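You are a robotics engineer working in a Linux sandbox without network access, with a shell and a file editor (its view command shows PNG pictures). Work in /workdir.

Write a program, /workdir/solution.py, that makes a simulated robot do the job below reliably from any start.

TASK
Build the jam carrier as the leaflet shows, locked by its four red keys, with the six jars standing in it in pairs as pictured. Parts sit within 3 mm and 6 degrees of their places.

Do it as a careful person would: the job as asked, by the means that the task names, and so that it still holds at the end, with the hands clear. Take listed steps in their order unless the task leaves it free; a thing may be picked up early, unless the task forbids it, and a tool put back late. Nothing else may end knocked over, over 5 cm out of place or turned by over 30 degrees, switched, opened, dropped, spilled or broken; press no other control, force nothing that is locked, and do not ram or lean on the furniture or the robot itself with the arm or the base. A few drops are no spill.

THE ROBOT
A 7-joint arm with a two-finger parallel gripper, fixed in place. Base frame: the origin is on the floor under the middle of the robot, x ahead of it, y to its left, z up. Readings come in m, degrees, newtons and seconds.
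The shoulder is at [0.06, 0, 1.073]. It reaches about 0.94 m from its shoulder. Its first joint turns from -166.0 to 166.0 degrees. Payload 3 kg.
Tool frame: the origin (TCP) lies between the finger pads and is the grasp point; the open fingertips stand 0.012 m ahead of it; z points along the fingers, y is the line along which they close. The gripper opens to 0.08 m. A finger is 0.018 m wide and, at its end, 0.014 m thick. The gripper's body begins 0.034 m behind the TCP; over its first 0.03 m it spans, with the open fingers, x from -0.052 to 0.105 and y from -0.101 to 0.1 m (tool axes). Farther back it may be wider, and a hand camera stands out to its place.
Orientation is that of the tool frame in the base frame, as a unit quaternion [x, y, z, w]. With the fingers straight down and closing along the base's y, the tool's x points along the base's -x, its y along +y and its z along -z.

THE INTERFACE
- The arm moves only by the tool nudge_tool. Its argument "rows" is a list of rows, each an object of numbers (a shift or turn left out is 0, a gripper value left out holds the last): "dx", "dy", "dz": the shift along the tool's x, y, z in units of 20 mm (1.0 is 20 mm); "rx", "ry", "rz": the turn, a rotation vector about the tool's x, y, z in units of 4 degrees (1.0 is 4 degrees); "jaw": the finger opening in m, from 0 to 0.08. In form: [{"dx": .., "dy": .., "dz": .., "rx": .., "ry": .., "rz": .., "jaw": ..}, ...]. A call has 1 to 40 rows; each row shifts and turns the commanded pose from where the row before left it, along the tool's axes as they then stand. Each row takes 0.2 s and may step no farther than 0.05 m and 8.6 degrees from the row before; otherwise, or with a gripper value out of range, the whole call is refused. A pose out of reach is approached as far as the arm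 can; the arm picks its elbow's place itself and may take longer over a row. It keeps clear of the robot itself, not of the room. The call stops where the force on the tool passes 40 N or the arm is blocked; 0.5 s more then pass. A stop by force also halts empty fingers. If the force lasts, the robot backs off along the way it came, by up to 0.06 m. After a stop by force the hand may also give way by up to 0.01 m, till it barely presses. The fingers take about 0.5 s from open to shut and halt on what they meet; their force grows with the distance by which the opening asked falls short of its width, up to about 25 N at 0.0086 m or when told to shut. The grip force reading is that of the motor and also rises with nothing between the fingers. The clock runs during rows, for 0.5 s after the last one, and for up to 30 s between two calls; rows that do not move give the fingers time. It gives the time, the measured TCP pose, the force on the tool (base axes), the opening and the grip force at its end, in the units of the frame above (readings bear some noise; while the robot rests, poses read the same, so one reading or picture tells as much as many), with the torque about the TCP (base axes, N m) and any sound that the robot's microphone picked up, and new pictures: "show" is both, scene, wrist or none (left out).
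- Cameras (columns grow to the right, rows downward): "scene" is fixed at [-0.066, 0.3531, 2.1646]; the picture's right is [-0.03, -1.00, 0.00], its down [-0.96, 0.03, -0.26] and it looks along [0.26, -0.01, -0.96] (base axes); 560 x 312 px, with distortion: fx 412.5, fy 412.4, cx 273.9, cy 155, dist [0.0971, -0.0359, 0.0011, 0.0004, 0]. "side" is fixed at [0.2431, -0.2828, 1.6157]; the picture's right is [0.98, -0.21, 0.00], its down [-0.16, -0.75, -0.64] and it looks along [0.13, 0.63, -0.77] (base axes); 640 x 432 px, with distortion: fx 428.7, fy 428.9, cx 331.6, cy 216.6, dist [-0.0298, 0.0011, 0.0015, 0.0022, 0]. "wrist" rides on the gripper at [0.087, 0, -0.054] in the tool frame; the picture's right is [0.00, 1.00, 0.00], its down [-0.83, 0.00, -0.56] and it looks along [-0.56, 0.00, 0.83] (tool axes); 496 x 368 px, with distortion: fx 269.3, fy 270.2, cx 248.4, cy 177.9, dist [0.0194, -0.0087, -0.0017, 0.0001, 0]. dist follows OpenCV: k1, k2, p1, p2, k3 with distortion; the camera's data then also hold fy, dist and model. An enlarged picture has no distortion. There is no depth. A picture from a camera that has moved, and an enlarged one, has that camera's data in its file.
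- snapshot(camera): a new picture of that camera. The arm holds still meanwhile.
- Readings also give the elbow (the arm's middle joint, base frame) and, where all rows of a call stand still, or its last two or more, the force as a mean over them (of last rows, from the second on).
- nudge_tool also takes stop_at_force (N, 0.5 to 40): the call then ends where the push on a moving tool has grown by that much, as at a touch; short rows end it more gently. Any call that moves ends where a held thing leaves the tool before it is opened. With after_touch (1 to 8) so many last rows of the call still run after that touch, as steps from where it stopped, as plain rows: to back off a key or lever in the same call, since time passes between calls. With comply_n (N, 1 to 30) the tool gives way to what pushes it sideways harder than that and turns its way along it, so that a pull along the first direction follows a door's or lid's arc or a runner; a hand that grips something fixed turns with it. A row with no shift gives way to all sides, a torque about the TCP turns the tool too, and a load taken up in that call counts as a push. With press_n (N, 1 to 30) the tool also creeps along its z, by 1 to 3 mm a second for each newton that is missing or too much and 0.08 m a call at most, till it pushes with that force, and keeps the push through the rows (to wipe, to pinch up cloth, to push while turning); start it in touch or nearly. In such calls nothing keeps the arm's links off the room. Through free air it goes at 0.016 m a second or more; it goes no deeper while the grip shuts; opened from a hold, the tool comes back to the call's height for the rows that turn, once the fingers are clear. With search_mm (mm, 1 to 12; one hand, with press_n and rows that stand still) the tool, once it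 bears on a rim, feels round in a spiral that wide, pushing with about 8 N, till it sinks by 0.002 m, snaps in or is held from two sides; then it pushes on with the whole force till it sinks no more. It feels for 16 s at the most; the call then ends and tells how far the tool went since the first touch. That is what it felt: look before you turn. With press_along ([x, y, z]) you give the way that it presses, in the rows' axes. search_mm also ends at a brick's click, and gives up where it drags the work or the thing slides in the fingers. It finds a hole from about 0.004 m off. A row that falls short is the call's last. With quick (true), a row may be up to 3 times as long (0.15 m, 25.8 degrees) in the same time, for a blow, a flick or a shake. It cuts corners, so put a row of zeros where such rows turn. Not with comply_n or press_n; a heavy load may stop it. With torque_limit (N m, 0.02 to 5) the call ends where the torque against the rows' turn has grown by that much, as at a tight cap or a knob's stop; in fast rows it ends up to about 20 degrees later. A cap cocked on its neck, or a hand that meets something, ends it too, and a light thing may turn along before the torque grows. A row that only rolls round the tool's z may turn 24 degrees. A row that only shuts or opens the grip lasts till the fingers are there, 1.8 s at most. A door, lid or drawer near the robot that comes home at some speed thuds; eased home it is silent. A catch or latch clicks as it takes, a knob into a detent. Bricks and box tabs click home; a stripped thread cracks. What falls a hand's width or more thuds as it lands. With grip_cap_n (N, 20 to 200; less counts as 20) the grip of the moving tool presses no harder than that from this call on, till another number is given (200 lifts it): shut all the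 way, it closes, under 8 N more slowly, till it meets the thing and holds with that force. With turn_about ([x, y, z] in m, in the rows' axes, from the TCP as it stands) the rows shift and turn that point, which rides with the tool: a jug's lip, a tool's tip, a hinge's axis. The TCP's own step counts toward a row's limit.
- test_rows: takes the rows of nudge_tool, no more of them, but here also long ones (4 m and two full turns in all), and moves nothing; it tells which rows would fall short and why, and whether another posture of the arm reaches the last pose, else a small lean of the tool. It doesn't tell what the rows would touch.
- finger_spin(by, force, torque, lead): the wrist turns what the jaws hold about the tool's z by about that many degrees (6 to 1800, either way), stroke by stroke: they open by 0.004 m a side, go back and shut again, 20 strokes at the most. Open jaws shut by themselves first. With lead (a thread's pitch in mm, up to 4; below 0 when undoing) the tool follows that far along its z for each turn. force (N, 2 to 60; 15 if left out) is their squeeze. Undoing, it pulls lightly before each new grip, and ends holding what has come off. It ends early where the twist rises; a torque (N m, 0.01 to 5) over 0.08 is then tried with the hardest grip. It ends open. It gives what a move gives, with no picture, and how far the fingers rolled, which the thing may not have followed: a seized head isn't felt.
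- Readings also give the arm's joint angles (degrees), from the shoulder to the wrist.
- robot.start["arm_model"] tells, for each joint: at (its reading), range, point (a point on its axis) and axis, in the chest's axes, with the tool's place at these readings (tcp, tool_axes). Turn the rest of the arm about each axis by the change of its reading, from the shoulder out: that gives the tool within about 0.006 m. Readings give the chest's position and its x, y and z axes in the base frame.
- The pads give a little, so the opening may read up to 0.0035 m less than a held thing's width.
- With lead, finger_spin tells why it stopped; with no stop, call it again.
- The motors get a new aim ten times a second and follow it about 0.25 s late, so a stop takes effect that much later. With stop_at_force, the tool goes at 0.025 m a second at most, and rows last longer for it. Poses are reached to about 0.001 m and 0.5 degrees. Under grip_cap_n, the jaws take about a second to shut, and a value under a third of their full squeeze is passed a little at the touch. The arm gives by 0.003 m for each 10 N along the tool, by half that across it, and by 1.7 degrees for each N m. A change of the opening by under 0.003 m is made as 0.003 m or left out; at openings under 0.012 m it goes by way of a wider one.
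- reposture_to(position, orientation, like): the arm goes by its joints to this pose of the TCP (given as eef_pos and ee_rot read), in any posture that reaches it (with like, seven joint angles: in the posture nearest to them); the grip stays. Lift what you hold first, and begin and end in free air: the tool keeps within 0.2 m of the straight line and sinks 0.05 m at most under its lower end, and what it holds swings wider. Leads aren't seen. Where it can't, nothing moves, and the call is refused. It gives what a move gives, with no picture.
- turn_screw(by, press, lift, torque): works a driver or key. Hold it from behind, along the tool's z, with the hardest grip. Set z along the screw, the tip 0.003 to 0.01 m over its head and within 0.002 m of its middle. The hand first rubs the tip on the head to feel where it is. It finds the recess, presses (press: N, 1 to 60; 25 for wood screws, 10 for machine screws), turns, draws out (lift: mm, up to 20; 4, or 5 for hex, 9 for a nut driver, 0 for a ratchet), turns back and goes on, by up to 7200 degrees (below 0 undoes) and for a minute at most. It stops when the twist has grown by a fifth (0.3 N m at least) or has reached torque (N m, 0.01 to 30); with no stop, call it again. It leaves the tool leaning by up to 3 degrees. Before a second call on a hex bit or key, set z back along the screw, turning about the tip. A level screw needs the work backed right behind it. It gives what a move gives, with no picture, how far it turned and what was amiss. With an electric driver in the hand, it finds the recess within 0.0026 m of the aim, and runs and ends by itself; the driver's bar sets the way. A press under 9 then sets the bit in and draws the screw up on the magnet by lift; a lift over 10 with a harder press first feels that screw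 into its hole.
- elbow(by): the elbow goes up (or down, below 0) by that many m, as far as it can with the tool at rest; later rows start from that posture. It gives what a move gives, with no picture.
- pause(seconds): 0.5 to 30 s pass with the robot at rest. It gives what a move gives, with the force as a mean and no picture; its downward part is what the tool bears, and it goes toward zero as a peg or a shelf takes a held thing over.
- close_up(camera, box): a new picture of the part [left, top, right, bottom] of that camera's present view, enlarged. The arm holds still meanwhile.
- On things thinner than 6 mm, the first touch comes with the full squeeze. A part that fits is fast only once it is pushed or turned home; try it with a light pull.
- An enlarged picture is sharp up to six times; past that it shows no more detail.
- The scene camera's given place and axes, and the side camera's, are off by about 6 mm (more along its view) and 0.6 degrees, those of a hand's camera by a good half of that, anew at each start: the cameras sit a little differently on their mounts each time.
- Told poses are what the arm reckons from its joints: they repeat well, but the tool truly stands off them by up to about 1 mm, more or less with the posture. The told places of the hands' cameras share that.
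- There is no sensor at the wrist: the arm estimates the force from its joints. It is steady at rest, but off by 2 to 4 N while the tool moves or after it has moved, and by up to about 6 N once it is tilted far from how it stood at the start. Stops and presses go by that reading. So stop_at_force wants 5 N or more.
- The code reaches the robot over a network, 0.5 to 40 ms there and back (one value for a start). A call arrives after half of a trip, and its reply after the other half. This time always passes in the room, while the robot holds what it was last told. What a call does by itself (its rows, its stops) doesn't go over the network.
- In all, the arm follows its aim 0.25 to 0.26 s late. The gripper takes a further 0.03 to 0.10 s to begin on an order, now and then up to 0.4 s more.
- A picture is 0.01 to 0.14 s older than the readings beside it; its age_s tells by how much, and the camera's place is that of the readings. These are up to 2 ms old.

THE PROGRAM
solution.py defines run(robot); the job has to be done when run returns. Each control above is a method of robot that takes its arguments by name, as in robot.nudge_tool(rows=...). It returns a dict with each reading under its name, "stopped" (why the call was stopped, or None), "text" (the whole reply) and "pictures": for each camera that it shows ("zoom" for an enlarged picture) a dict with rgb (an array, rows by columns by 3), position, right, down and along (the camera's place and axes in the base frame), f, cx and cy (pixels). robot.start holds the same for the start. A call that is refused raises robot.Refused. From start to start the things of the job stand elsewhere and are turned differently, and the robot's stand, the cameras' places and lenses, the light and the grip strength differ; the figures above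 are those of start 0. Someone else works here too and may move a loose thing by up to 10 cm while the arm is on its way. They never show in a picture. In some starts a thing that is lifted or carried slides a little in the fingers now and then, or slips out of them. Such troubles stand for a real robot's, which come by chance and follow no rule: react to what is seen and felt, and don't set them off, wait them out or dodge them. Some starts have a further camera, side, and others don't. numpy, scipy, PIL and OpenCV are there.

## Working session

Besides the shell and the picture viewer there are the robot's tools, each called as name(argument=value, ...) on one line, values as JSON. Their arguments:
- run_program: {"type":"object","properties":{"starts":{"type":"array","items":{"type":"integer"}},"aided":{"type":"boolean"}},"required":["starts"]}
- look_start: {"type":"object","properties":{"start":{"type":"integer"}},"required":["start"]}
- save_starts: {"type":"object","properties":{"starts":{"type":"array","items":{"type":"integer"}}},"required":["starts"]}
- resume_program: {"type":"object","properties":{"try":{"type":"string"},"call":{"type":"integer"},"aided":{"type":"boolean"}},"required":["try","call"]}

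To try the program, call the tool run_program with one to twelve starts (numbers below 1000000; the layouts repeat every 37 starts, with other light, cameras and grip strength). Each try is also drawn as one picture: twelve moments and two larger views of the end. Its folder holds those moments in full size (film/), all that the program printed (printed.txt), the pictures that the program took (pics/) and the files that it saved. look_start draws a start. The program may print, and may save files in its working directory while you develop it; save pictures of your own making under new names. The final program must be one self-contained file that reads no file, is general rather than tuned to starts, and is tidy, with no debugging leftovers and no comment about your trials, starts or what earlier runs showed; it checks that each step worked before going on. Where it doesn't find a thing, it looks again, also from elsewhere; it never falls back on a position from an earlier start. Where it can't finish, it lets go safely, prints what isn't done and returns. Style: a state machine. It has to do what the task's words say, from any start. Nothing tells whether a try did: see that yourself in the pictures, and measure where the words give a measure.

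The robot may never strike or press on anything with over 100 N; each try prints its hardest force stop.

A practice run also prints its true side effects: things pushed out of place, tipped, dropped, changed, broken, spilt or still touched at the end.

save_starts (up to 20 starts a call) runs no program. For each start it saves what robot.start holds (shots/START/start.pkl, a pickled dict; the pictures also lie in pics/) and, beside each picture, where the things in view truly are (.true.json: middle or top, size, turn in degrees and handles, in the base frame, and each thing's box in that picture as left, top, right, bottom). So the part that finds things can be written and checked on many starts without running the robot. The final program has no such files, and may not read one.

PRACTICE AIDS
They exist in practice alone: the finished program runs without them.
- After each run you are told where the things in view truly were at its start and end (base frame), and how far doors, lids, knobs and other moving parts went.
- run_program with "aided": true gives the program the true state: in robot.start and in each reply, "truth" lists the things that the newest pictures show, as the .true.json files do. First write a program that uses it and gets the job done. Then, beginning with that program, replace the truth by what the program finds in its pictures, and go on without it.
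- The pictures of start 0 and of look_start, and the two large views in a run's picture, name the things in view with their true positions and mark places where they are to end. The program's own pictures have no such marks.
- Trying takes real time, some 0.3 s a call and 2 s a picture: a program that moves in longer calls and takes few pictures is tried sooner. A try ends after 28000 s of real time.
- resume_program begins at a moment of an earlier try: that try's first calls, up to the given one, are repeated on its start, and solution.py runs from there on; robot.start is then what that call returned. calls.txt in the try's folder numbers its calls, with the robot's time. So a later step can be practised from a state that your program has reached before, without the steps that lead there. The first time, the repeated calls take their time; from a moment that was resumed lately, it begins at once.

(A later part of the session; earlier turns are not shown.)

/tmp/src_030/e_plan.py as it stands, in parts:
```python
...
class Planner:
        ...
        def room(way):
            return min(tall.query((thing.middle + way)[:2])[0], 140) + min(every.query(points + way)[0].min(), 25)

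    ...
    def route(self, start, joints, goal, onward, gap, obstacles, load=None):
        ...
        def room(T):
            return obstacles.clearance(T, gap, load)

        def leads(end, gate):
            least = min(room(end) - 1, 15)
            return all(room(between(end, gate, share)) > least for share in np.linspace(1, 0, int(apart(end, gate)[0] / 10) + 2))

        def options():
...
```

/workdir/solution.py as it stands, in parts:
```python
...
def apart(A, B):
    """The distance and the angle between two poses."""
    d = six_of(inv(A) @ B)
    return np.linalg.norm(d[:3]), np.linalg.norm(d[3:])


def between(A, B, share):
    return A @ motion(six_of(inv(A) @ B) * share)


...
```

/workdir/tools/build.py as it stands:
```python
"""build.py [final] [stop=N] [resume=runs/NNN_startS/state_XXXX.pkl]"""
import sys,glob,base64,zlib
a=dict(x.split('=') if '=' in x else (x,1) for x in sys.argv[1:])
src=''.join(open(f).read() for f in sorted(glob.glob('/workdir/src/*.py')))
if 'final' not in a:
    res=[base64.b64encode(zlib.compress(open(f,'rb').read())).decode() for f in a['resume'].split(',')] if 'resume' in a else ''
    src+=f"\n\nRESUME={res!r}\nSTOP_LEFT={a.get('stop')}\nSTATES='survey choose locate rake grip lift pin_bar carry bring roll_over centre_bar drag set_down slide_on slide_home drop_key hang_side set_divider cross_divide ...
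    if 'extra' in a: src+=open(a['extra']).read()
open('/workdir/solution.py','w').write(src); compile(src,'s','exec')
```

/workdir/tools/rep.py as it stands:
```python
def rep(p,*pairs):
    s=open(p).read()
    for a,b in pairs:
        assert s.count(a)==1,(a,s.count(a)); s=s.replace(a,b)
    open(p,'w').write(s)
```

```bash
cd /workdir; OMP_NUM_THREADS=1 python tools/plantest.py "[0,1,4,7,8,16]" > /tmp/pt_before.txt 2>&1
python - <<'E'
import sys; sys.path.insert(0,'tools')
from rep import rep
rep('src/e_plan.py',("""            least = min(room(end) - 1, 15)
            return all(room(between(end, gate, share)) > least for share in np.linspace(1, 0, int(apart(end, gate)[0] / 10) + 2))
""","""            sideways = np.linalg.norm((gate - end)[:2, 3]) > 10
            least = np.clip(room(end) - 1, 3.5 if sideways else None, 15)
            shares = np.linspace(1, 0, int(apart(end, gate)[0] / 10) + 1, endpoint=False)
            return all(room(between(end, gate, share)) > least for share in shares)
"""))
E
python tools/build.py && python -c "import runpy; runpy.run_path('solution.py')"; OMP_NUM_THREADS=1 python /tmp/r53.py | tail -32;  OMP_NUM_THREADS=1 python tools/plantest.py "[0,1,4,7,8,16]" > /tmp/pt_after.txt 2>&1; cat /tmp/pt_before.txt; echo; cat /tmp/pt_after.txt
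```

```text
tool in carrier [ -23.89   -0.28   55.71 -179.94   -0.3     1.56] clear 2.15848708530353 0.20998711056142838
rise [ 0.  -0.1 45.9] 2.1 0.4
rise [ 0.1 -0.1 56.6] 2.1 0.3
rise [ 0.1 -0.1 67.4] 4.7 0.3
rise [ 0.1 -0.1 78.1] 10.9 0.3
rise [ 0.1 -0.1 88.8] 17.1 0.3
rise [ 0.2 -0.1 99.5] 23.2 0.4
rise [  0.2  -0.1 110.2] 30.0 0.2
rise [  0.2  -0.1 120.9] 30.0 0.2
[  0.2  -0.1 185.3] -180 25.0 [ 59.  34. -12.  87.   7.  60.  79.]
[  8.2   6.6 184.8] -176 25.0 [ 58.  33. -11.  89.   6.  59.  76.]
[ 16.1  13.4 184.3] -173 25.6 [ 58.  32. -10.  90.   6.  58.  73.]
[ 23.9  20.3 184.2] -169 29.4 [58. 31. -9. 92.  5. 58. 70.]
[ 31.7  27.3 184.5] -166 30.0 [58. 30. -8. 94.  5. 57. 68.]
[ 39.4  34.4 183.4] -162 30.0 [58. 28. -7. 96.  5. 56. 65.]
[ 46.9  41.7 182. ] -159 30.0 [58. 27. -6. 98.  4. 55. 62.]
[ 54.3  49.  180.2] -155 30.0 [57. 26. -5. 99.  4. 54. 60.]
[ 61.6  56.4 168.2] -152 30.0 [ 57.  26.  -4. 102.   3.  52.  57.]
[ 68.7  64.  161.6] -148 30.0 [ 57.  26.  -3. 104.   3.  51.  54.]
[ 75.6  71.6 165.7] -144 30.0 [ 57.  24.  -2. 105.   2.  51.  52.]
[ 81.5  78.1 179.3] -141 30.0 [ 57.  22.  -1. 106.   2.  52.  49.]
[ 86.7  84.3 195.7] -139 30.0 [ 57.  20.  -1. 107.   1.  53.  47.]
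[ 91.8  90.7 212. ] -136 30.0 [ 57.  18.   0. 107.   1.  55.  45.]
[[ -0.72   0.7   -0.02  91.75]
 [ -0.7   -0.72  -0.    90.65]
 [ -0.01   0.01   1.   211.98]
 [  0.     0.     0.     1.  ]]
Still running in the background as job /tmp/bash_jobs.1000/681f09b872b1 (pid 25091).
```

```bash
cd /workdir; J=/tmp/bash_jobs.1000/681f09b872b1; for i in $(seq 1 55); do [ -f $J/rc ] && break; sleep 10; done; cat $J/rc; cat /tmp/pt_before.txt; echo; cat /tmp/pt_after.txt; grep -n -A5 "def leads" src/e_plan.py
```

```text
0
0:  [set_down quince jar 0]37/75 [drag floor 0] e51/53 e47/53 k88/99 [set_down key 0]29/45 k31/68 s67/124 s79/125 l112/184 s165/212 s65/173F q79/124 quince jar@8129/184 damson jar@8105/135 damson jar@8143/184 tomato jar@866/124 tomato jar@843/124 bar@1863/175 k66/184 k52/184 t 41
1:  [set_down damson jar 0]55/99 [set_down quince jar 0]29/45 [drag floor 0] e50/53 e53/53 k78/105 k121/185 s108/154 s82/124 l76/118 s129/183F s95/184F q87/124 quince jar@8101/184 damson jar@8100/184 [set_down damson jar 45]41/70 damson jar@898/184 tomato jar@854/124 tomato jar@874/125 bar@1880/158 k144/184 k72/184 t 42
4:  [set_down damson jar 0]81/99 [set_down quince jar 0]47/62 [set_down damson jar 0]83/99 [set_down tomato jar 15]38/48 [set_down tomato jar 0]27/45 [drag floor 0] e45/53 e46/53 [set_down key 180]68/99 [set_down key 143]74/98 [set_down key 60]65/81 k67/106 k34/68 s89/124 s72/146 l78/118 s78/184 s66/183F q93/124 quince jar@877/124 damson jar@8131/184 damson jar@8131/185 tomato jar@8117/184 tomato jar@8100/124 bar@1851/160F k125/184 k59/184 t 114
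7:  [set_down damson jar 0]80/99 [drag floor 0] e65/103 e67/133 k77/132 k57/68 s94/147 s63/124 l61/118 s103/174 s101/183 q55/124 quince jar@878/125 damson jar@880/143 damson jar@857/124 tomato jar@860/124 tomato jar@844/124 bar@18101/158 key@3890/184 key@38109/184 t 30
8:  [set_down bar 18]45/69 [drag floor 0] e50/53 e53/54 k192/204F k97/184 s91/124 s111/176 l73/118 s119/146 s94/145 q48/124 quince jar@877/124 damson jar@875/124 damson jar@872/124 tomato jar@849/124 tomato jar@2262/124 b71/177 k103/184 k45/184 t 33
16:  [set_down quince jar 0]26/45 [drag floor 0] end@1050/53 end@2050/53 k98/110 [set_down key 0]31/45 k128/184 s71/124 s99/151 l97/184 s80/132 s97/183 q102/184 quince jar@886/165 damson jar@886/161 damson jar@1552/124 tomato jar@847/124 tomato jar@8116/185 bar@1839/160 k85/184 k63/184 t 39

0:  [set_down quince jar 0]37/75 [drag floor 0] e51/53 e47/53 k88/99 [set_down key 0]29/45 k31/68 s67/124 s79/125 l112/184 s165/212 s65/173F q79/124 quince jar@8129/184 damson jar@8105/135 damson jar@8145/184 tomato jar@866/124 tomato jar@843/124 bar@1863/175 k66/184 k52/184 t 38
1:  [set_down damson jar 0]55/99 [set_down quince jar 0]29/45 [drag floor 0] e50/53 e53/53 k78/105 k121/185 s108/154 s82/124 l76/118 s129/183F s95/184F q87/124 quince jar@8101/184 damson jar@8100/184 [set_down damson jar 45]41/70 damson jar@898/184 tomato jar@854/124 tomato jar@874/125 bar@1880/158 k144/184 k72/184 t 52
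4:  [set_down damson jar 0]81/99 [set_down quince jar 0]47/62 [set_down damson jar 0]83/99 [set_down tomato jar 15]38/48 [set_down tomato jar 0]27/45 [drag floor 0] e45/53 e46/53 [set_down key 180]68/99 [set_down key 143]74/98 [set_down key 60]65/81 k67/106 k34/68 s89/124 s72/146 l78/118 s78/184 s66/183F q93/124 quince jar@877/124 damson jar@8131/184 damson jar@8131/185 tomato jar@8117/184 tomato jar@8100/124 bar@1851/160F k125/184 k59/184 t 135
7:  [set_down damson jar 0]80/99 [drag floor 0] e65/103 e67/133 k77/132 k57/68 s94/147 s63/124 l61/118 s103/174 s101/183 q55/124 quince jar@878/125 damson jar@880/143 damson jar@857/124 tomato jar@860/124 tomato jar@852/124 bar@18101/158 key@3890/184 key@38109/184 t 34
8:  [set_down bar 18]45/69 [drag floor 0] e50/53 e53/54 k192/204F k97/184 s91/124 s111/176 l73/118 s119/146 s94/145 q48/124 quince jar@877/124 damson jar@875/124 damson jar@872/124 tomato jar@849/124 tomato jar@22108/184 b71/177 k103/184 k45/184 t 42
16:  [set_down quince jar 0]26/45 [drag floor 0] end@1050/53 end@2050/53 k98/110 [set_down key 0]31/45 k128/184 s71/124 s99/151 l97/184 s80/132 s97/183 q102/184 quince jar@886/165 damson jar@886/161 damson jar@1552/124 tomato jar@847/124 tomato jar@8116/185 bar@1839/160 k85/184 k63/184 t 48
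418:        def leads(end, gate):
419-            sideways = np.linalg.norm((gate - end)[:2, 3]) > 10
420-            least = np.clip(room(end) - 1, 3.5 if sideways else None, 15)
421-            shares = np.linspace(1, 0, int(apart(end, gate)[0] / 10) + 1, endpoint=False)
422-            return all(room(between(end, gate, share)) > least for share in shares)
423-
```

run_program(starts=[20,21,22,23,24,25,26])

```text
start 20: the program ran to its end; ended at 1084 s after 828 calls; force stops 0; side effects: none; picture: runs/031_start20/film.png
truly, at the start (base frame, m): carrier floor middle [0.479, 0.516, 0.752], turned 62.0 degrees; carrier end middle [0.271, 0.739, 0.827], turned -43.0 degrees; carrier side middle [0.183, 0.641, 0.771], turned -47.0 degrees; short divider middle [0.076, 0.64, 0.766], turned -47.0 degrees; carrier end middle [0.305, 0.776, 0.827], turned -43.0 degrees; carrier side middle [0.213, 0.669, 0.771], turned -47.0 degrees; short divider middle [0.172, 0.535, 0.766], turned -47.0 degrees; long divider middle [0.154, 0.614, 0.769], turned -47.0 degrees; handle bar middle [0.36, 0.35, 0.748], turned 147.0 degrees; wooden key middle [0.522, 0.284, 0.759], turned 53.0 degrees; wooden key middle [0.497, 0.309, 0.759], turned 33.0 degrees; wooden key middle [0.665, 0.167, 0.759], turned 141.0 degrees; wooden key middle [0.749, 0.242, 0.759], turned -9.0 degrees; damson jam jar middle [0.79, 0.302, 0.777], turned -110.0 degrees; damson jam jar middle [0.585, 0.345, 0.777], turned -12.0 degrees; quince jam jar middle [0.77, 0.054, 0.777], turned 179.0 degrees
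truly, at the end (base frame, m): carrier floor middle [0.541, 0.499, 0.752], turned 141.0 degrees; carrier end middle [0.614, 0.441, 0.82], turned -129.0 degrees; carrier side middle [0.501, 0.449, 0.787], turned -39.0 degrees; short divider middle [0.564, 0.479, 0.782], turned -128.0 degrees; carrier end middle [0.466, 0.559, 0.82], turned -128.0 degrees; carrier side middle [0.58, 0.549, 0.787], turned -39.0 degrees; short divider middle [0.517, 0.518, 0.782], turned 52.0 degrees; long divider middle [0.54, 0.499, 0.779], turned 141.0 degrees; handle bar middle [0.541, 0.5, 0.876], turned -39.0 degrees; wooden key middle [0.455, 0.567, 0.763], turned -38.0 degrees; wooden key middle [0.626, 0.431, 0.763], turned 141.0 degrees; wooden key middle [0.456, 0.568, 0.883], turned 142.0 degrees; wooden key middle [0.626, 0.432, 0.883], turned 141.0 degrees; damson jam jar middle [0.569, 0.435, 0.801], turned -148.0 degrees; damson jam jar middle [0.609, 0.485, 0.801], turned -96.0 degrees; quince jam jar middle [0.518, 0.473, 0.801], turned 76.0 degrees
steps left 0 troubles 0

start 21: the program ran to its end; ended at 1147 s after 813 calls; force stops 0; side effects: none; picture: runs/031_start21/film.png
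truly, at the start (base frame, m): carrier floor middle [0.344, 0.441, 0.752], turned 140.0 degrees; carrier end middle [0.295, 0.692, 0.827], turned -49.0 degrees; carrier side middle [0.092, 0.598, 0.771], turned -42.0 degrees; short divider middle [-0.015, 0.587, 0.766], turned -42.0 degrees; carrier end middle [0.332, 0.725, 0.827], turned -49.0 degrees; carrier side middle [0.119, 0.628, 0.771], turned -42.0 degrees; short divider middle [0.09, 0.491, 0.766], turned -42.0 degrees; long divider middle [0.065, 0.569, 0.769], turned -42.0 degrees; handle bar middle [0.276, 0.354, 0.748], turned 133.0 degrees; wooden key middle [0.35, 0.22, 0.759], turned 121.0 degrees; wooden key middle [0.42, 0.211, 0.759], turned -132.0 degrees; wooden key middle [0.505, 0.036, 0.759], turned -166.0 degrees; wooden key middle [0.617, 0.075, 0.759], turned -35.0 degrees; damson jam jar middle [0.68, 0.25, 0.777], turned -67.0 degrees; damson jam jar middle [0.503, 0.267, 0.777], turned 159.0 degrees; quince jam jar middle [0.66, 0.123, 0.777], turned 67.0 degrees
truly, at the end (base frame, m): carrier floor middle [0.399, 0.42, 0.752], turned 120.0 degrees; carrier end middle [0.351, 0.503, 0.819], turned -150.0 degrees; carrier side middle [0.455, 0.453, 0.787], turned -60.0 degrees; short divider middle [0.384, 0.447, 0.782], turned -150.0 degrees; carrier end middle [0.447, 0.338, 0.82], turned 30.0 degrees; carrier side middle [0.344, 0.389, 0.787], turned -60.0 degrees; short divider middle [0.414, 0.394, 0.782], turned -150.0 degrees; long divider middle [0.399, 0.421, 0.779], turned -60.0 degrees; handle bar middle [0.399, 0.421, 0.876], turned -60.0 degrees; wooden key middle [0.345, 0.515, 0.763], turned -60.0 degrees; wooden key middle [0.454, 0.326, 0.763], turned -60.0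 degrees; wooden key middle [0.345, 0.515, 0.882], turned -61.0 degrees; wooden key middle [0.454, 0.327, 0.883], turned 120.0 degrees; damson jam jar middle [0.34, 0.458, 0.801], turned -141.0 degrees; damson jam jar middle [0.396, 0.49, 0.801], turned -159.0 degrees; quince jam jar middle [0.37, 0.406, 0.801], turned 44.0 degrees
steps left 0 troubles 1

start 22: the program ran to its end; ended at 1029 s after 743 calls; force stops 0; side effects: none; picture: runs/031_start22/film.png
truly, at the start (base frame, m): carrier floor middle [0.399, 0.399, 0.752], turned -133.0 degrees; carrier end middle [0.286, 0.678, 0.827], turned -48.0 degrees; carrier side middle [0.103, 0.543, 0.771], turned -51.0 degrees; short divider middle [-0.004, 0.548, 0.766], turned -51.0 degrees; carrier end middle [0.323, 0.711, 0.827], turned -48.0 degrees; carrier side middle [0.134, 0.568, 0.771], turned -51.0 degrees; short divider middle [0.085, 0.438, 0.766], turned -51.0 degrees; long divider middle [0.072, 0.518, 0.769], turned -51.0 degrees; handle bar middle [0.281, 0.27, 0.748], turned -46.0 degrees; wooden key middle [0.4, 0.113, 0.763], turned -46.0 degrees; wooden key middle [0.481, 0.259, 0.759], turned 82.0 degrees; wooden key middle [0.541, 0.066, 0.759], turned 81.0 degrees; wooden key middle [0.619, -0.065, 0.759], turned -44.0 degrees; damson jam jar middle [0.715, 0.207, 0.777], turned -6.0 degrees; damson jam jar middle [0.515, 0.201, 0.777], turned 67.0 degrees; quince jam jar middle [0.649, 0.076, 0.777], turned -60.0 degrees
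truly, at the end (base frame, m): carrier floor middle [0.443, 0.433, 0.752], turned 147.0 degrees; carrier end middle [0.363, 0.484, 0.82], turned -123.0 degrees; carrier side middle [0.477, 0.487, 0.787], turned 147.0 degrees; short divider middle [0.417, 0.449, 0.782], turned -123.0 degrees; carrier end middle [0.523, 0.381, 0.819], turned -123.0 degrees; carrier side middle [0.408, 0.379, 0.787], turned -33.0 degrees; short divider middle [0.468, 0.417, 0.782], turned -123.0 degrees; long divider middle [0.443, 0.433, 0.779], turned -33.0 degrees; handle bar middle [0.442, 0.433, 0.876], turned -33.0 degrees; wooden key middle [0.534, 0.374, 0.884], turned -33.0 degrees; wooden key middle [0.351, 0.492, 0.883], turned -33.0 degrees; wooden key middle [0.351, 0.492, 0.763], turned -33.0 degrees; wooden key middle [0.535, 0.375, 0.763], turned -33.0 degrees; damson jam jar middle [0.407, 0.494, 0.801], turned -133.0 degrees; damson jam jar middle [0.373, 0.439, 0.801], turned 123.0 degrees; quince jam jar middle [0.462, 0.461, 0.801], turned -23.0 degrees
steps left 0 troubles 2

start 23: the program ran to its end; ended at 944 s after 680 calls; force stops 0; side effects: none; picture: runs/031_start23/film.png
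truly, at the start (base frame, m): carrier floor middle [0.422, 0.405, 0.752], turned 173.0 degrees; carrier end middle [0.204, 0.641, 0.827], turned -17.0 degrees; carrier side middle [0.116, 0.524, 0.771], turned -48.0 degrees; short divider middle [0.009, 0.524, 0.766], turned -48.0 degrees; carrier end middle [0.218, 0.689, 0.827], turned -17.0 degrees; carrier side middle [0.145, 0.551, 0.771], turned -48.0 degrees; short divider middle [0.103, 0.418, 0.766], turned -48.0 degrees; long divider middle [0.086, 0.498, 0.769], turned -48.0 degrees; handle bar middle [0.278, 0.278, 0.748], turned 138.0 degrees; wooden key middle [0.415, 0.18, 0.759], turned -78.0 degrees; wooden key middle [0.488, 0.114, 0.759], turned -102.0 degrees; wooden key middle [0.465, 0.005, 0.759], turned 94.0 degrees; wooden key middle [0.564, -0.055, 0.759], turned 101.0 degrees; damson jam jar middle [0.707, 0.237, 0.777], turned 29.0 degrees; damson jam jar middle [0.502, 0.189, 0.777], turned 26.0 degrees; quince jam jar middle [0.716, -0.016, 0.777], turned 57.0 degrees
truly, at the end (base frame, m): carrier floor middle [0.439, 0.461, 0.752], turned 153.0 degrees; carrier end middle [0.524, 0.419, 0.819], turned 63.0 degrees; carrier side middle [0.41, 0.404, 0.787], turned -27.0 degrees; short divider middle [0.466, 0.447, 0.782], turned -118.0 degrees; carrier end middle [0.354, 0.504, 0.82], turned -117.0 degrees; carrier side middle [0.467, 0.519, 0.787], turned 153.0 degrees; short divider middle [0.411, 0.475, 0.782], turned -117.0 degrees; long divider middle [0.438, 0.461, 0.779], turned 153.0 degrees; handle bar middle [0.438, 0.462, 0.876], turned 153.0 degrees; wooden key middle [0.535, 0.412, 0.882], turned -27.0 degrees; wooden key middle [0.341, 0.511, 0.883], turned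 -26.0 degrees; wooden key middle [0.536, 0.413, 0.763], turned 153.0 degrees; wooden key middle [0.341, 0.51, 0.763], turned -26.0 degrees; damson jam jar middle [0.48, 0.405, 0.801], turned -106.0 degrees; damson jam jar middle [0.507, 0.461, 0.801], turned -131.0 degrees; quince jam jar middle [0.424, 0.432, 0.801], turned 73.0 degrees
steps left 0 troubles 0

start 24: the program ran to its end; ended at 1010 s after 739 calls; force stops 0; side effects: none; picture: runs/031_start24/film.png
truly, at the start (base frame, m): carrier floor middle [0.543, 0.445, 0.752], turned 32.0 degrees; carrier end middle [0.452, 0.723, 0.827], turned -63.0 degrees; carrier side middle [0.267, 0.558, 0.771], turned -41.0 degrees; short divider middle [0.161, 0.544, 0.766], turned -41.0 degrees; carrier end middle [0.496, 0.746, 0.827], turned -63.0 degrees; carrier side middle [0.293, 0.589, 0.771], turned -41.0 degrees; short divider middle [0.269, 0.451, 0.766], turned -41.0 degrees; long divider middle [0.241, 0.528, 0.769], turned -41.0 degrees; handle bar middle [0.436, 0.274, 0.748], turned -42.0 degrees; wooden key middle [0.697, 0.158, 0.759], turned -34.0 degrees; wooden key middle [0.635, 0.131, 0.763], turned -44.0 degrees; wooden key middle [0.651, 0.037, 0.759], turned 46.0 degrees; wooden key middle [0.845, 0.007, 0.759], turned -126.0 degrees; damson jam jar middle [0.876, 0.236, 0.777], turned -101.0 degrees; damson jam jar middle [0.659, 0.238, 0.777], turned 167.0 degrees; quince jam jar middle [0.81, 0.066, 0.777], turned 19.0 degrees
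truly, at the end (base frame, m): carrier floor middle [0.583, 0.422, 0.752], turned -48.0 degrees; carrier end middle [0.519, 0.492, 0.82], turned -138.0 degrees; carrier side middle [0.63, 0.465, 0.787], turned 132.0 degrees; short divider middle [0.562, 0.445, 0.782], turned 41.0 degrees; carrier end middle [0.646, 0.351, 0.819], turned -138.0 degrees; carrier side middle [0.535, 0.379, 0.787], turned -48.0 degrees; short divider middle [0.603, 0.399, 0.782], turned -138.0 degrees; long divider middle [0.583, 0.422, 0.779], turned 132.0 degrees; handle bar middle [0.583, 0.422, 0.876], turned 132.0 degrees; wooden key middle [0.509, 0.503, 0.883], turned -48.0 degrees; wooden key middle [0.656, 0.342, 0.882], turned -48.0 degrees; wooden key middle [0.509, 0.503, 0.763], turned 132.0 degrees; wooden key middle [0.656, 0.341, 0.763], turned -48.0 degrees; damson jam jar middle [0.564, 0.489, 0.801], turned 43.0 degrees; damson jam jar middle [0.518, 0.447, 0.801], turned -151.0 degrees; quince jam jar middle [0.558, 0.401, 0.801], turned 0.0 degrees
steps left 0 troubles 1

start 25: the program ran to its end; ended at 1161 s after 850 calls; force stops 0; side effects: none; picture: runs/031_start25/film.png
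truly, at the start (base frame, m): carrier floor middle [0.476, 0.443, 0.752], turned 37.0 degrees; carrier end middle [0.258, 0.688, 0.827], turned -65.0 degrees; carrier side middle [0.139, 0.614, 0.771], turned -49.0 degrees; short divider middle [0.032, 0.615, 0.766], turned -49.0 degrees; carrier end middle [0.303, 0.709, 0.827], turned -65.0 degrees; carrier side middle [0.169, 0.641, 0.771], turned -49.0 degrees; short divider middle [0.125, 0.508, 0.766], turned -49.0 degrees; long divider middle [0.109, 0.588, 0.769], turned -49.0 degrees; handle bar middle [0.294, 0.348, 0.748], turned -36.0 degrees; wooden key middle [0.472, 0.2, 0.759], turned -154.0 degrees; wooden key middle [0.529, 0.259, 0.759], turned 103.0 degrees; wooden key middle [0.611, 0.102, 0.763], turned -45.0 degrees; wooden key middle [0.591, 0.037, 0.759], turned -168.0 degrees; damson jam jar middle [0.741, 0.27, 0.777], turned 132.0 degrees; damson jam jar middle [0.589, 0.236, 0.777], turned -36.0 degrees; quince jam jar middle [0.741, 0.009, 0.777], turned -63.0 degrees
truly, at the end (base frame, m): carrier floor middle [0.517, 0.461, 0.752], turned -24.0 degrees; carrier end middle [0.604, 0.423, 0.82], turned -114.0 degrees; carrier side middle [0.491, 0.402, 0.787], turned -24.0 degrees; short divider middle [0.545, 0.448, 0.782], turned 65.0 degrees; carrier end middle [0.43, 0.499, 0.819], turned -114.0 degrees; carrier side middle [0.543, 0.519, 0.787], turned 156.0 degrees; short divider middle [0.489, 0.473, 0.782], turned 66.0 degrees; long divider middle [0.517, 0.46, 0.779], turned 156.0 degrees; handle bar middle [0.517, 0.461, 0.876], turned -23.0 degrees; wooden key middle [0.617, 0.417, 0.883], turned -23.0 degrees; wooden key middle [0.417, 0.505, 0.763], turned -24.0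 degrees; wooden key middle [0.418, 0.504, 0.882], turned 156.0 degrees; wooden key middle [0.617, 0.417, 0.763], turned 156.0 degrees; damson jam jar middle [0.562, 0.406, 0.801], turned -161.0 degrees; damson jam jar middle [0.587, 0.464, 0.801], turned -11.0 degrees; quince jam jar middle [0.531, 0.49, 0.801], turned -7.0 degrees
steps left 0 troubles 3

start 26: the program ran to its end; ended at 1299 s after 922 calls; force stops 0; side effects: none; picture: runs/031_start26/film.png
truly, at the start (base frame, m): carrier floor middle [0.616, 0.402, 0.752], turned 39.0 degrees; carrier end middle [0.39, 0.73, 0.827], turned -60.0 degrees; carrier side middle [0.249, 0.613, 0.771], turned -57.0 degrees; short divider middle [0.143, 0.628, 0.766], turned -57.0 degrees; carrier end middle [0.433, 0.755, 0.827], turned -60.0 degrees; carrier side middle [0.282, 0.635, 0.771], turned -57.0 degrees; short divider middle [0.221, 0.51, 0.766], turned -57.0 degrees; long divider middle [0.215, 0.591, 0.769], turned -57.0 degrees; handle bar middle [0.499, 0.563, 0.748], turned -118.0 degrees; wooden key middle [0.563, 0.218, 0.759], turned -10.0 degrees; wooden key middle [0.536, 0.171, 0.763], turned -47.0 degrees; wooden key middle [0.733, 0.073, 0.759], turned 177.0 degrees; wooden key middle [0.696, 0.039, 0.759], turned 114.0 degrees; damson jam jar middle [0.828, 0.232, 0.777], turned 47.0 degrees; damson jam jar middle [0.669, 0.264, 0.777], turned -31.0 degrees; quince jam jar middle [0.767, 0.121, 0.777], turned 124.0 degrees
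truly, at the end (base frame, m): carrier floor middle [0.569, 0.327, 0.752], turned -31.0 degrees; carrier end middle [0.65, 0.278, 0.82], turned -121.0 degrees; carrier side middle [0.536, 0.272, 0.787], turned -31.0 degrees; short divider middle [0.596, 0.31, 0.782], turned -123.0 degrees; carrier end middle [0.488, 0.377, 0.819], turned 59.0 degrees; carrier side middle [0.602, 0.382, 0.787], turned 149.0 degrees; short divider middle [0.543, 0.343, 0.782], turned -121.0 degrees; long divider middle [0.569, 0.326, 0.779], turned -31.0 degrees; handle bar middle [0.57, 0.327, 0.876], turned -31.0 degrees; wooden key middle [0.663, 0.27, 0.763], turned -31.0 degrees; wooden key middle [0.477, 0.384, 0.882], turned -32.0 degrees; wooden key middle [0.476, 0.383, 0.763], turned 149.0 degrees; wooden key middle [0.663, 0.27, 0.883], turned -32.0 degrees; damson jam jar middle [0.606, 0.268, 0.801], turned 9.0 degrees; damson jam jar middle [0.639, 0.321, 0.801], turned 111.0 degrees; quince jam jar middle [0.552, 0.3, 0.801], turned 122.0 degrees
steps left 0 troubles 3
```

```bash
cd /workdir; cp -r src /tmp/src_031; for s in 20 21 22 23 24 25 26; do echo "--- $s"; grep -E "TROUBLE|STOP|REFUSED|SOUND|PRINT" runs/031_start$s/log.txt | cut -c1-200; done; ls runs/031_start20 | grep -v -E "^p[0-9]|^state"
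```

```text
--- 20
--- 21
TROUBLE the tomato jar is not where it was call 194 pic 62
--- 22
TROUBLE the quince jar is not where it was call 33 pic 15
TROUBLE the end is not in its place call 123 pic 45
--- 23
--- 24
TROUBLE the quince jar is not where it was call 415 pic 126
--- 25
TROUBLE the end is not in its place call 104 pic 37
STOP reposture_to the held thing left the tool; the commanded pose is now the measured one | clock: 864.9 eef_pos: [0.2789, 0.3821, 0.8499] ee_rot: [0.807, -0.576, -0.129, 0.03] wrist_force: [1.8, 1.2
TROUBLE the arm was stopped on its way: the held thing left the tool; the commanded pose is now the measured one call 645 pic 198
REFUSED reposture_to it found no way there; nothing moved [-9.226146696442099, -46.89267675663667, 55.0, 161.12803889767122, 53.12622205348643, 59.82924109653054, -96.4769630593492]
STOP nudge_tool stopped in row 6: the held thing left the tool; the commanded pose is now the measured one | clock: 915.5 eef_pos: [0.2744, 0.4077, 0.7794] ee_rot: [0.645, 0.749, -0.098, 0.118] wrist_
TROUBLE the bar is not in the fingers call 682 pic 208
REFUSED reposture_to it found no way there; nothing moved [-9.137552056045735, -46.94639369759579, 55.0, 161.1448214218107, 53.14828869455283, 59.87214369747238, -96.50140900219259]
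--- 26
TROUBLE the end does not go in call 176 pic 57
TROUBLE the bar is not where it was call 717 pic 222
STOP nudge_tool stopped in row 1: the held thing left the tool; the commanded pose is now the measured one | clock: 1214.3 eef_pos: [0.7258, 0.1393, 0.7904] ee_rot: [0.866, -0.5, -0.01, -0.008] wrist_
TROUBLE the key is not in the fingers call 864 pic 265
calls.txt
film
film.png
fits.pkl
log.txt
pics
printed.txt
recs.pkl
solution.py
```

View /workdir/runs/031_start26/film.png

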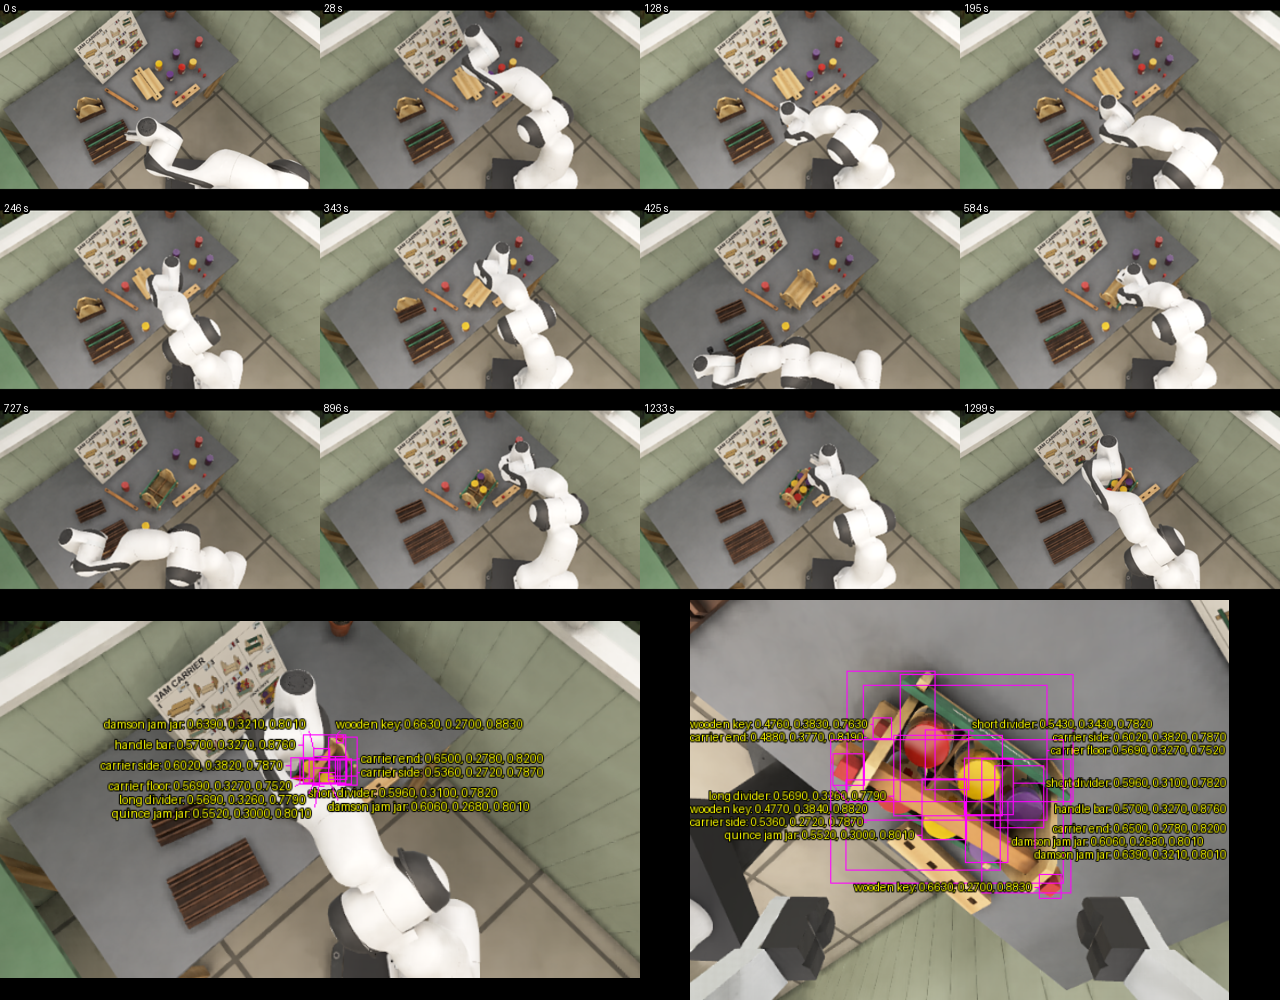

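```bash
cd /workdir; grep -B24 -A22 "the end is not in its place" runs/031_start22/log.txt | cut -c1-170; echo ======; grep -B22 -A2 "the end is not in its place" runs/031_start25/log.txt | cut -c1-170; echo =====; grep -B16 -A26 "the end does not go" runs/031_start26/log.txt | cut -c1-170
```

```text
fit see_held END [38] six [-0.5 0.1 2.9 -0. 0.9 0.1] sup 0.67 n 176
== bring end call 99 t 200.5 cpu 123 mb 312 q [66. 37. 7. 85. -5. 58. -58.]
== slide_on end call 102 t 205.4 cpu 123 mb 312 q [69. 14. -6. 121. 2. 44. 5.]
fit see_held END [39] six [-1. -0. 1.5 0. 0.4 -0.] sup 0.68 n 176
fit see_carrier group [39] six [-0.3 -0.1 -0.2 0. 0. -0.2] sup 0.86 n 250
move go True err [0.1 1.5 11.] ang 0.90 F [1.5 -3.2 30.4] gap 9.2 part-seat [-47.3 3.9 10. 0.9 0.2 0.]
closed 9.2 F [0. -0.1 0.3]
== slide_home end call 108 t 211.9 cpu 123 mb 312 q [68. 18. -5. 123. 2. 37. 5.]
fit see_held END [40] six [3. -0.4 -0.8 -0. 0.2 -0.1] sup 0.93 n 166
fit see_carrier group [40] six [0.4 0.4 0.1 0. -0. 0.1] sup 0.90 n 211
move slide True err [0.4 -0.7 0.4] ang 0.03 F [-0.1 -0.6 1.1] gap 9.6 part-seat [-39.6 -0.7 0.5 -0.2 0. -0.]
move slide True err [0.1 -1.1 0.3] ang 0.35 F [-1.5 0.3 2.4] gap 9.6 part-seat [-24.8 -1.4 0.4 -0.3 0.3 -0.1]
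fit see_held END [41] six [0.7 -0.2 -0.5 -1.2 -0.5 0.5] sup 0.90 n 164
fit see_carrier group [41] six [-0.1 -0.5 -0.2 -0. 0. 0.] sup 0.78 n 207
expect 3.8 of 6.0 [-3.9 -0.3 1. 0.2 1.5 -0.7]
move slide True err [-1. -1.1 0.1] ang 0.40 F [-1.5 0.2 3.5] gap 9.6 part-seat [1.8 -1.2 0.9 0.1 1.9 0.]
fit see_held END [42] six [0.2 -0.2 -0.2 -0.9 -0.2 0.3] sup 0.88 n 165
fit see_carrier group [42] six [2. -0.3 -0.1 0. 0. 0.4] sup 0.91 n 221
expect 2.0 of 3.5 [-2.4 0.1 1.1 0.3 2.8 -0.6]
== release end call 114 t 216.8 cpu 124 mb 312 q [63. 18. -6. 124. 4. 37. -3.]
== verify end call 118 t 221.3 cpu 124 mb 312 q [63. 8. -5. 120. 2. 50. -1.]
fit see_carrier group [44, 45, 43] six [0.7 -0.1 -0. 0. 0. -0.] sup 0.78 n 524
fit measure END [44, 45] six [-0.1 3.9 0.3 -0. 0.1 0.1] sup 0.80 n 217
RESULT end False [-3.9 -0.1 0.3 -0.1 -0. 0.1] sup 0.80 n 217
TROUBLE the end is not in its place call 123 pic 45
== recover end call 123 t 227.1 cpu 125 mb 312 q [60. -2. -7. 130. -1. 52. -45.]
move back_off True err [-0.4 -0.5 -0.2] ang 0.20 F [0.4 0. -0.2] gap 79.5
fit see_carrier group [46, 47] six [-0.3 0.3 -0.3 0. -0. 0.] sup 0.83 n 338
== choose left 17 call 129 t 235.8 cpu 125 mb 312 q [49. -1. -7. 133. -0. 48. -47.]
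== locate end call 129 t 235.8 cpu 125 mb 312 q [49. -1. -7. 133. -0. 48. -47.]
fit sight END [49] six [-1.7 0.4 0.2 -0. 0.2 -0.] sup 0.92 n 172
fit sight END [49, 50] six [1.7 0. 0.3 0. 0. 0.1] sup 0.94 n 362
== grip end call 135 t 241.0 cpu 126 mb 312 q [60. 16. -2. 121. 1. 42. 1.]
move grip True err [-0.4 -0. 0.1] ang 0.26 F [0. 0.1 -0.1] gap 24.1
closed 9.9 F [-0.3 -0.5 1.5]
== slide_home end call 137 t 243.6 cpu 126 mb 312 q [60. 19. -1. 122. 1. 39. 1.]
fit see_held END [51] six [-0.3 0.1 -0.8 -0. -0. 0.1] sup 0.92 n 189
fit see_carrier group [51] six [-0.1 -0.3 0.5 -0. 0. 0.1] sup 0.93 n 215
move slide True err [-0.3 -0.3 0.3] ang 0.23 F [0.6 -0.3 0.1] gap 9.9 part-seat [-40.2 -0. -0.1 0.2 -0.1 0.2]
move slide True err [0.1 -0.7 0.3] ang 0.26 F [0. -0.4 0.9] gap 9.9 part-seat [-24.3 -0.8 -0. 0.1 0.1 0.2]
fit see_held END [52] six [0.3 0. -0.3 0. -0.1 0.] sup 0.92 n 197
fit see_carrier group [52] six [0.5 -0. -0.1 0. 0. 0.2] sup 0.80 n 199
expect 1.3 of 6.0 [-0.8 -0.4 0.9 0.1 0.1 0.]
move slide True err [-0.2 0.1 0.5] ang 0.11 F [-0.2 -1.1 0.4] gap 9.9 part-seat [3.6 -0.2 1.1 0. 0.2 0.]
fit see_held END [53] six [-0. 0. 0.1 -0.2 -0. 0.1] sup 0.90 n 197
fit see_carrier group [53] six [2.9 -0.2 0.1 -0. -0. -0.] sup 0.81 n 219
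expect 1.0 of 3.5 [0.1 0.2 0.9 0.1 0.4 -0.1]
======
== slide_on end call 83 t 164.3 cpu 101 mb 318 q [36. 37. -2. 85. 1. 58. -34.]
fit see_held END [31] six [0. -0. 0.1 0.1 -0.1 -0.] sup 0.88 n 183
fit see_carrier group [31] six [0.2 -0.1 -0.2 -0. -0. -0.] sup 0.78 n 253
move go True err [-0.6 -0.2 1.8] ang 0.19 F [-1. -0.2 4.1] gap 10.0 part-seat [-47.2 -0.4 0.8 -0.1 -0.1 0.1]
closed 10.0 F [1.2 -0.1 0.7]
== slide_home end call 89 t 170.1 cpu 101 mb 318 q [35. 41. -1. 85. 1. 54. -34.]
fit see_held END [32] six [0.5 -0.3 -0.6 -0.2 -0.1 -0.] sup 0.93 n 183
fit see_carrier group [32] six [0.1 0.2 -0.4 0. -0. 0.] sup 0.75 n 211
move slide True err [-0.5 -0.4 0.3] ang 0.41 F [-0.7 -0.7 2.5] gap 10.0 part-seat [-41.5 -0.8 0.8 -0.3 0.2 0.]
move slide True err [-0.6 0.1 0.2] ang 0.26 F [-2.2 0.5 3.6] gap 10.0 part-seat [-25.3 0.2 0.7 -0.3 0.4 0.]
fit see_held END [33] six [0.3 -0.1 -0.2 0.5 -0.2 -0.2] sup 0.91 n 184
fit see_carrier group [33] six [0.1 -0.1 -0.4 -0. -0. -0.1] sup 0.71 n 201
expect 2.7 of 6.0 [-2.8 -0.2 0.9 -0.4 0.9 0.4]
move slide True err [-0.3 0.1 0.1] ang 0.36 F [-3.5 1. 2.4] gap 10.0 part-seat [2.8 0.4 0.8 -0.3 1.3 -0.]
fit see_held END [34] six [-0.3 -0. -0. 0.1 0.3 0.] sup 0.90 n 185
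fit see_carrier group [34] six [2.5 0.6 -0.5 0. -0.1 -0.1] sup 0.77 n 219
expect 1.2 of 3.5 [-0.1 0.1 1. -0.1 1.5 0.]
== release end call 95 t 175.3 cpu 102 mb 318 q [39. 35. -1. 95. 0. 49. -29.]
== verify end call 99 t 178.9 cpu 102 mb 318 q [38. 28. -0. 91. -0. 60. -28.]
fit see_carrier group [36, 37, 35] six [-0.1 -0.3 -1.1 -0.3 -0. -0.3] sup 0.68 n 548
fit measure END [36, 37] six [0.7 -4.6 0. -0.1 0.3 -1.2] sup 0.73 n 208
RESULT end False [-4.6 -0.7 0. 0.3 0.1 -1.2] sup 0.73 n 208
TROUBLE the end is not in its place call 104 pic 37
== recover end call 104 t 185.5 cpu 102 mb 318 q [36. 17. -3. 104. 1. 59. -46.]
move back_off True err [-0. -0.2 -0.7] ang 0.16 F [-1.9 0.8 0.5] gap 79.5
=====
== carry end call 162 t 306.7 cpu 184 mb 311 q [62. 54. 4. 57. 6. 64. -58.]
fit see_held END [54] six [0.3 -0.1 0.3 -0.1 0.1 -0.] sup 0.94 n 177
== bring end call 163 t 306.7 cpu 184 mb 311 q [62. 54. 4. 57. 6. 64. -58.]
== slide_on end call 166 t 313.0 cpu 184 mb 311 q [35. 30. -17. 100. 21. 45. -52.]
fit see_held END [55] six [-0.4 0. 0.1 0. -0.1 -0.] sup 0.91 n 178
fit see_carrier group [55] six [0. -0.1 -0.3 0. -0. 0.1] sup 0.90 n 165
move go True err [0.5 -0.6 2.1] ang 0.15 F [-0.6 0. 7.2] gap 10.0 part-seat [-46.7 -1. 1.1 -0.1 0.1 0.]
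closed 10.0 F [0. -1.2 3.3]
== slide_home end call 172 t 318.7 cpu 185 mb 311 q [34. 34. -15. 101. 23. 40. -54.]
fit see_held END [56] six [0.4 0.1 -1.3 -0. 1.1 0.] sup 0.92 n 185
fit see_carrier group [56] six [0.2 -0.1 -0.4 0. -0. -0.1] sup 0.89 n 175
move slide True err [0.1 -0.2 0.5] ang 0.12 F [-0.6 1.6 4.3] gap 10.0 part-seat [-40. -0.4 1.6 1. 0. 0.]
move slide True err [-0.2 0.2 0.5] ang 0.36 F [-1.6 0.9 4.9] gap 10.0 part-seat [-25.1 0.4 1.6 1.1 0.4 0.]
fit see_held END [57] six [-0.8 -0. 0.3 0.4 -0.6 -0.2] sup 0.93 n 184
fit see_carrier group [57] six [10.5 -0.9 0. -0. -0. -1.1] sup 0.89 n 163
expect 13.5 of 6.0 [-12.7 -3.6 1. 0.5 0.8 1.2]
TROUBLE the end does not go in call 176 pic 57
== recover end call 176 t 321.4 cpu 185 mb 311 q [36. 32. -15. 104. 22. 38. -52.]
move back_off True err [0.8 0.4 -0.1] ang 0.32 F [2.2 -0. 1.9] gap 10.0 part-seat [-45.4 -3. 0.9 0.5 0.5 1.3]
move back_off True err [-0.3 0.4 0.1] ang 0.00 F [0.2 0.7 1.3] gap 10.0 part-seat [-45.7 -2.6 26. 0.5 0.5 1.3]
fit see_carrier group [58, 59] six [-0.1 0.2 0.5 0. -0. -0.] sup 0.85 n 338
== carry end call 183 t 331.3 cpu 186 mb 311 q [48. 4. -23. 128. 2. 49. -48.]
fit see_held END [60] six [0.8 0.1 -0. -0.2 -0.5 0.1] sup 0.77 n 185
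== bring end call 184 t 331.3 cpu 186 mb 311 q [48. 4. -23. 128. 2. 49. -48.]
== slide_on end call 186 t 334.2 cpu 186 mb 311 q [40. 30. -21. 102. 24. 44. -52.]
fit see_held END [61] six [-0.6 -0. -0. -0. 0.4 0.] sup 0.91 n 186
fit see_carrier group [61] six [0.6 -0.2 -0.3 0. -0. 0.] sup 0.88 n 164
move go True err [0. -0.5 2.3] ang 0.33 F [2.6 -1.7 5.1] gap 10.0 part-seat [-47.2 0.1 1.3 0.3 0.1 -0.2]
closed 10.0 F [-2.4 0.8 3.1]
== slide_home end call 192 t 340.1 cpu 187 mb 311 q [40. 34. -21. 103. 27. 40. -55.]
fit see_held END [62] six [-0.8 -0. -1.1 -0.1 0.5 0.] sup 0.95 n 185
fit see_carrier group [62] six [-0.1 -0.2 -0.2 -0. -0. -0.] sup 0.88 n 173
move slide True err [0. 0.1 0.4] ang 0.21 F [0. -0.2 0.8] gap 10.0 part-seat [-40.2 0.2 1.2 0.5 0. -0.2]
move slide True err [0.2 0.5 0.3] ang 0.20 F [-0.6 -1.2 0.8] gap 10.0 part-seat [-23.5 0.4 1.1 0.5 -0.1 -0.2]
fit see_held END [63] six [-0.2 -0. 0. 0.1 0. -0.] sup 0.94 n 184
fit see_carrier group [63] six [0.2 -0.2 -0.1 -0. 0. 0.2] sup 0.87 n 153
expect 1.4 of 6.0 [0. 0.9 1. 0.5 -0. -0.4]
move slide True err [-0.1 0.4 0.4] ang 0.29 F [0.5 0.2 1.] gap 10.0 part-seat [3.1 0.5 1.1 0.5 0.3 0.]
fit see_held END [64] six [0.5 -0. 0. 0. -0.3 -0.] sup 0.90 n 184
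fit see_carrier group [64] six [3. -0.2 0.3 0. -0.1 0.1] sup 0.93 n 158
expect 0.8 of 3.5 [0. 0.5 0.6 0.2 0.4 -0.]
== release end call 198 t 345.1 cpu 187 mb 311 q [44. 29. -20. 110. 26. 36. -51.]
== verify end call 202 t 348.6 cpu 187 mb 311 q [45. 20. -23. 108. 18. 46. -46.]
```

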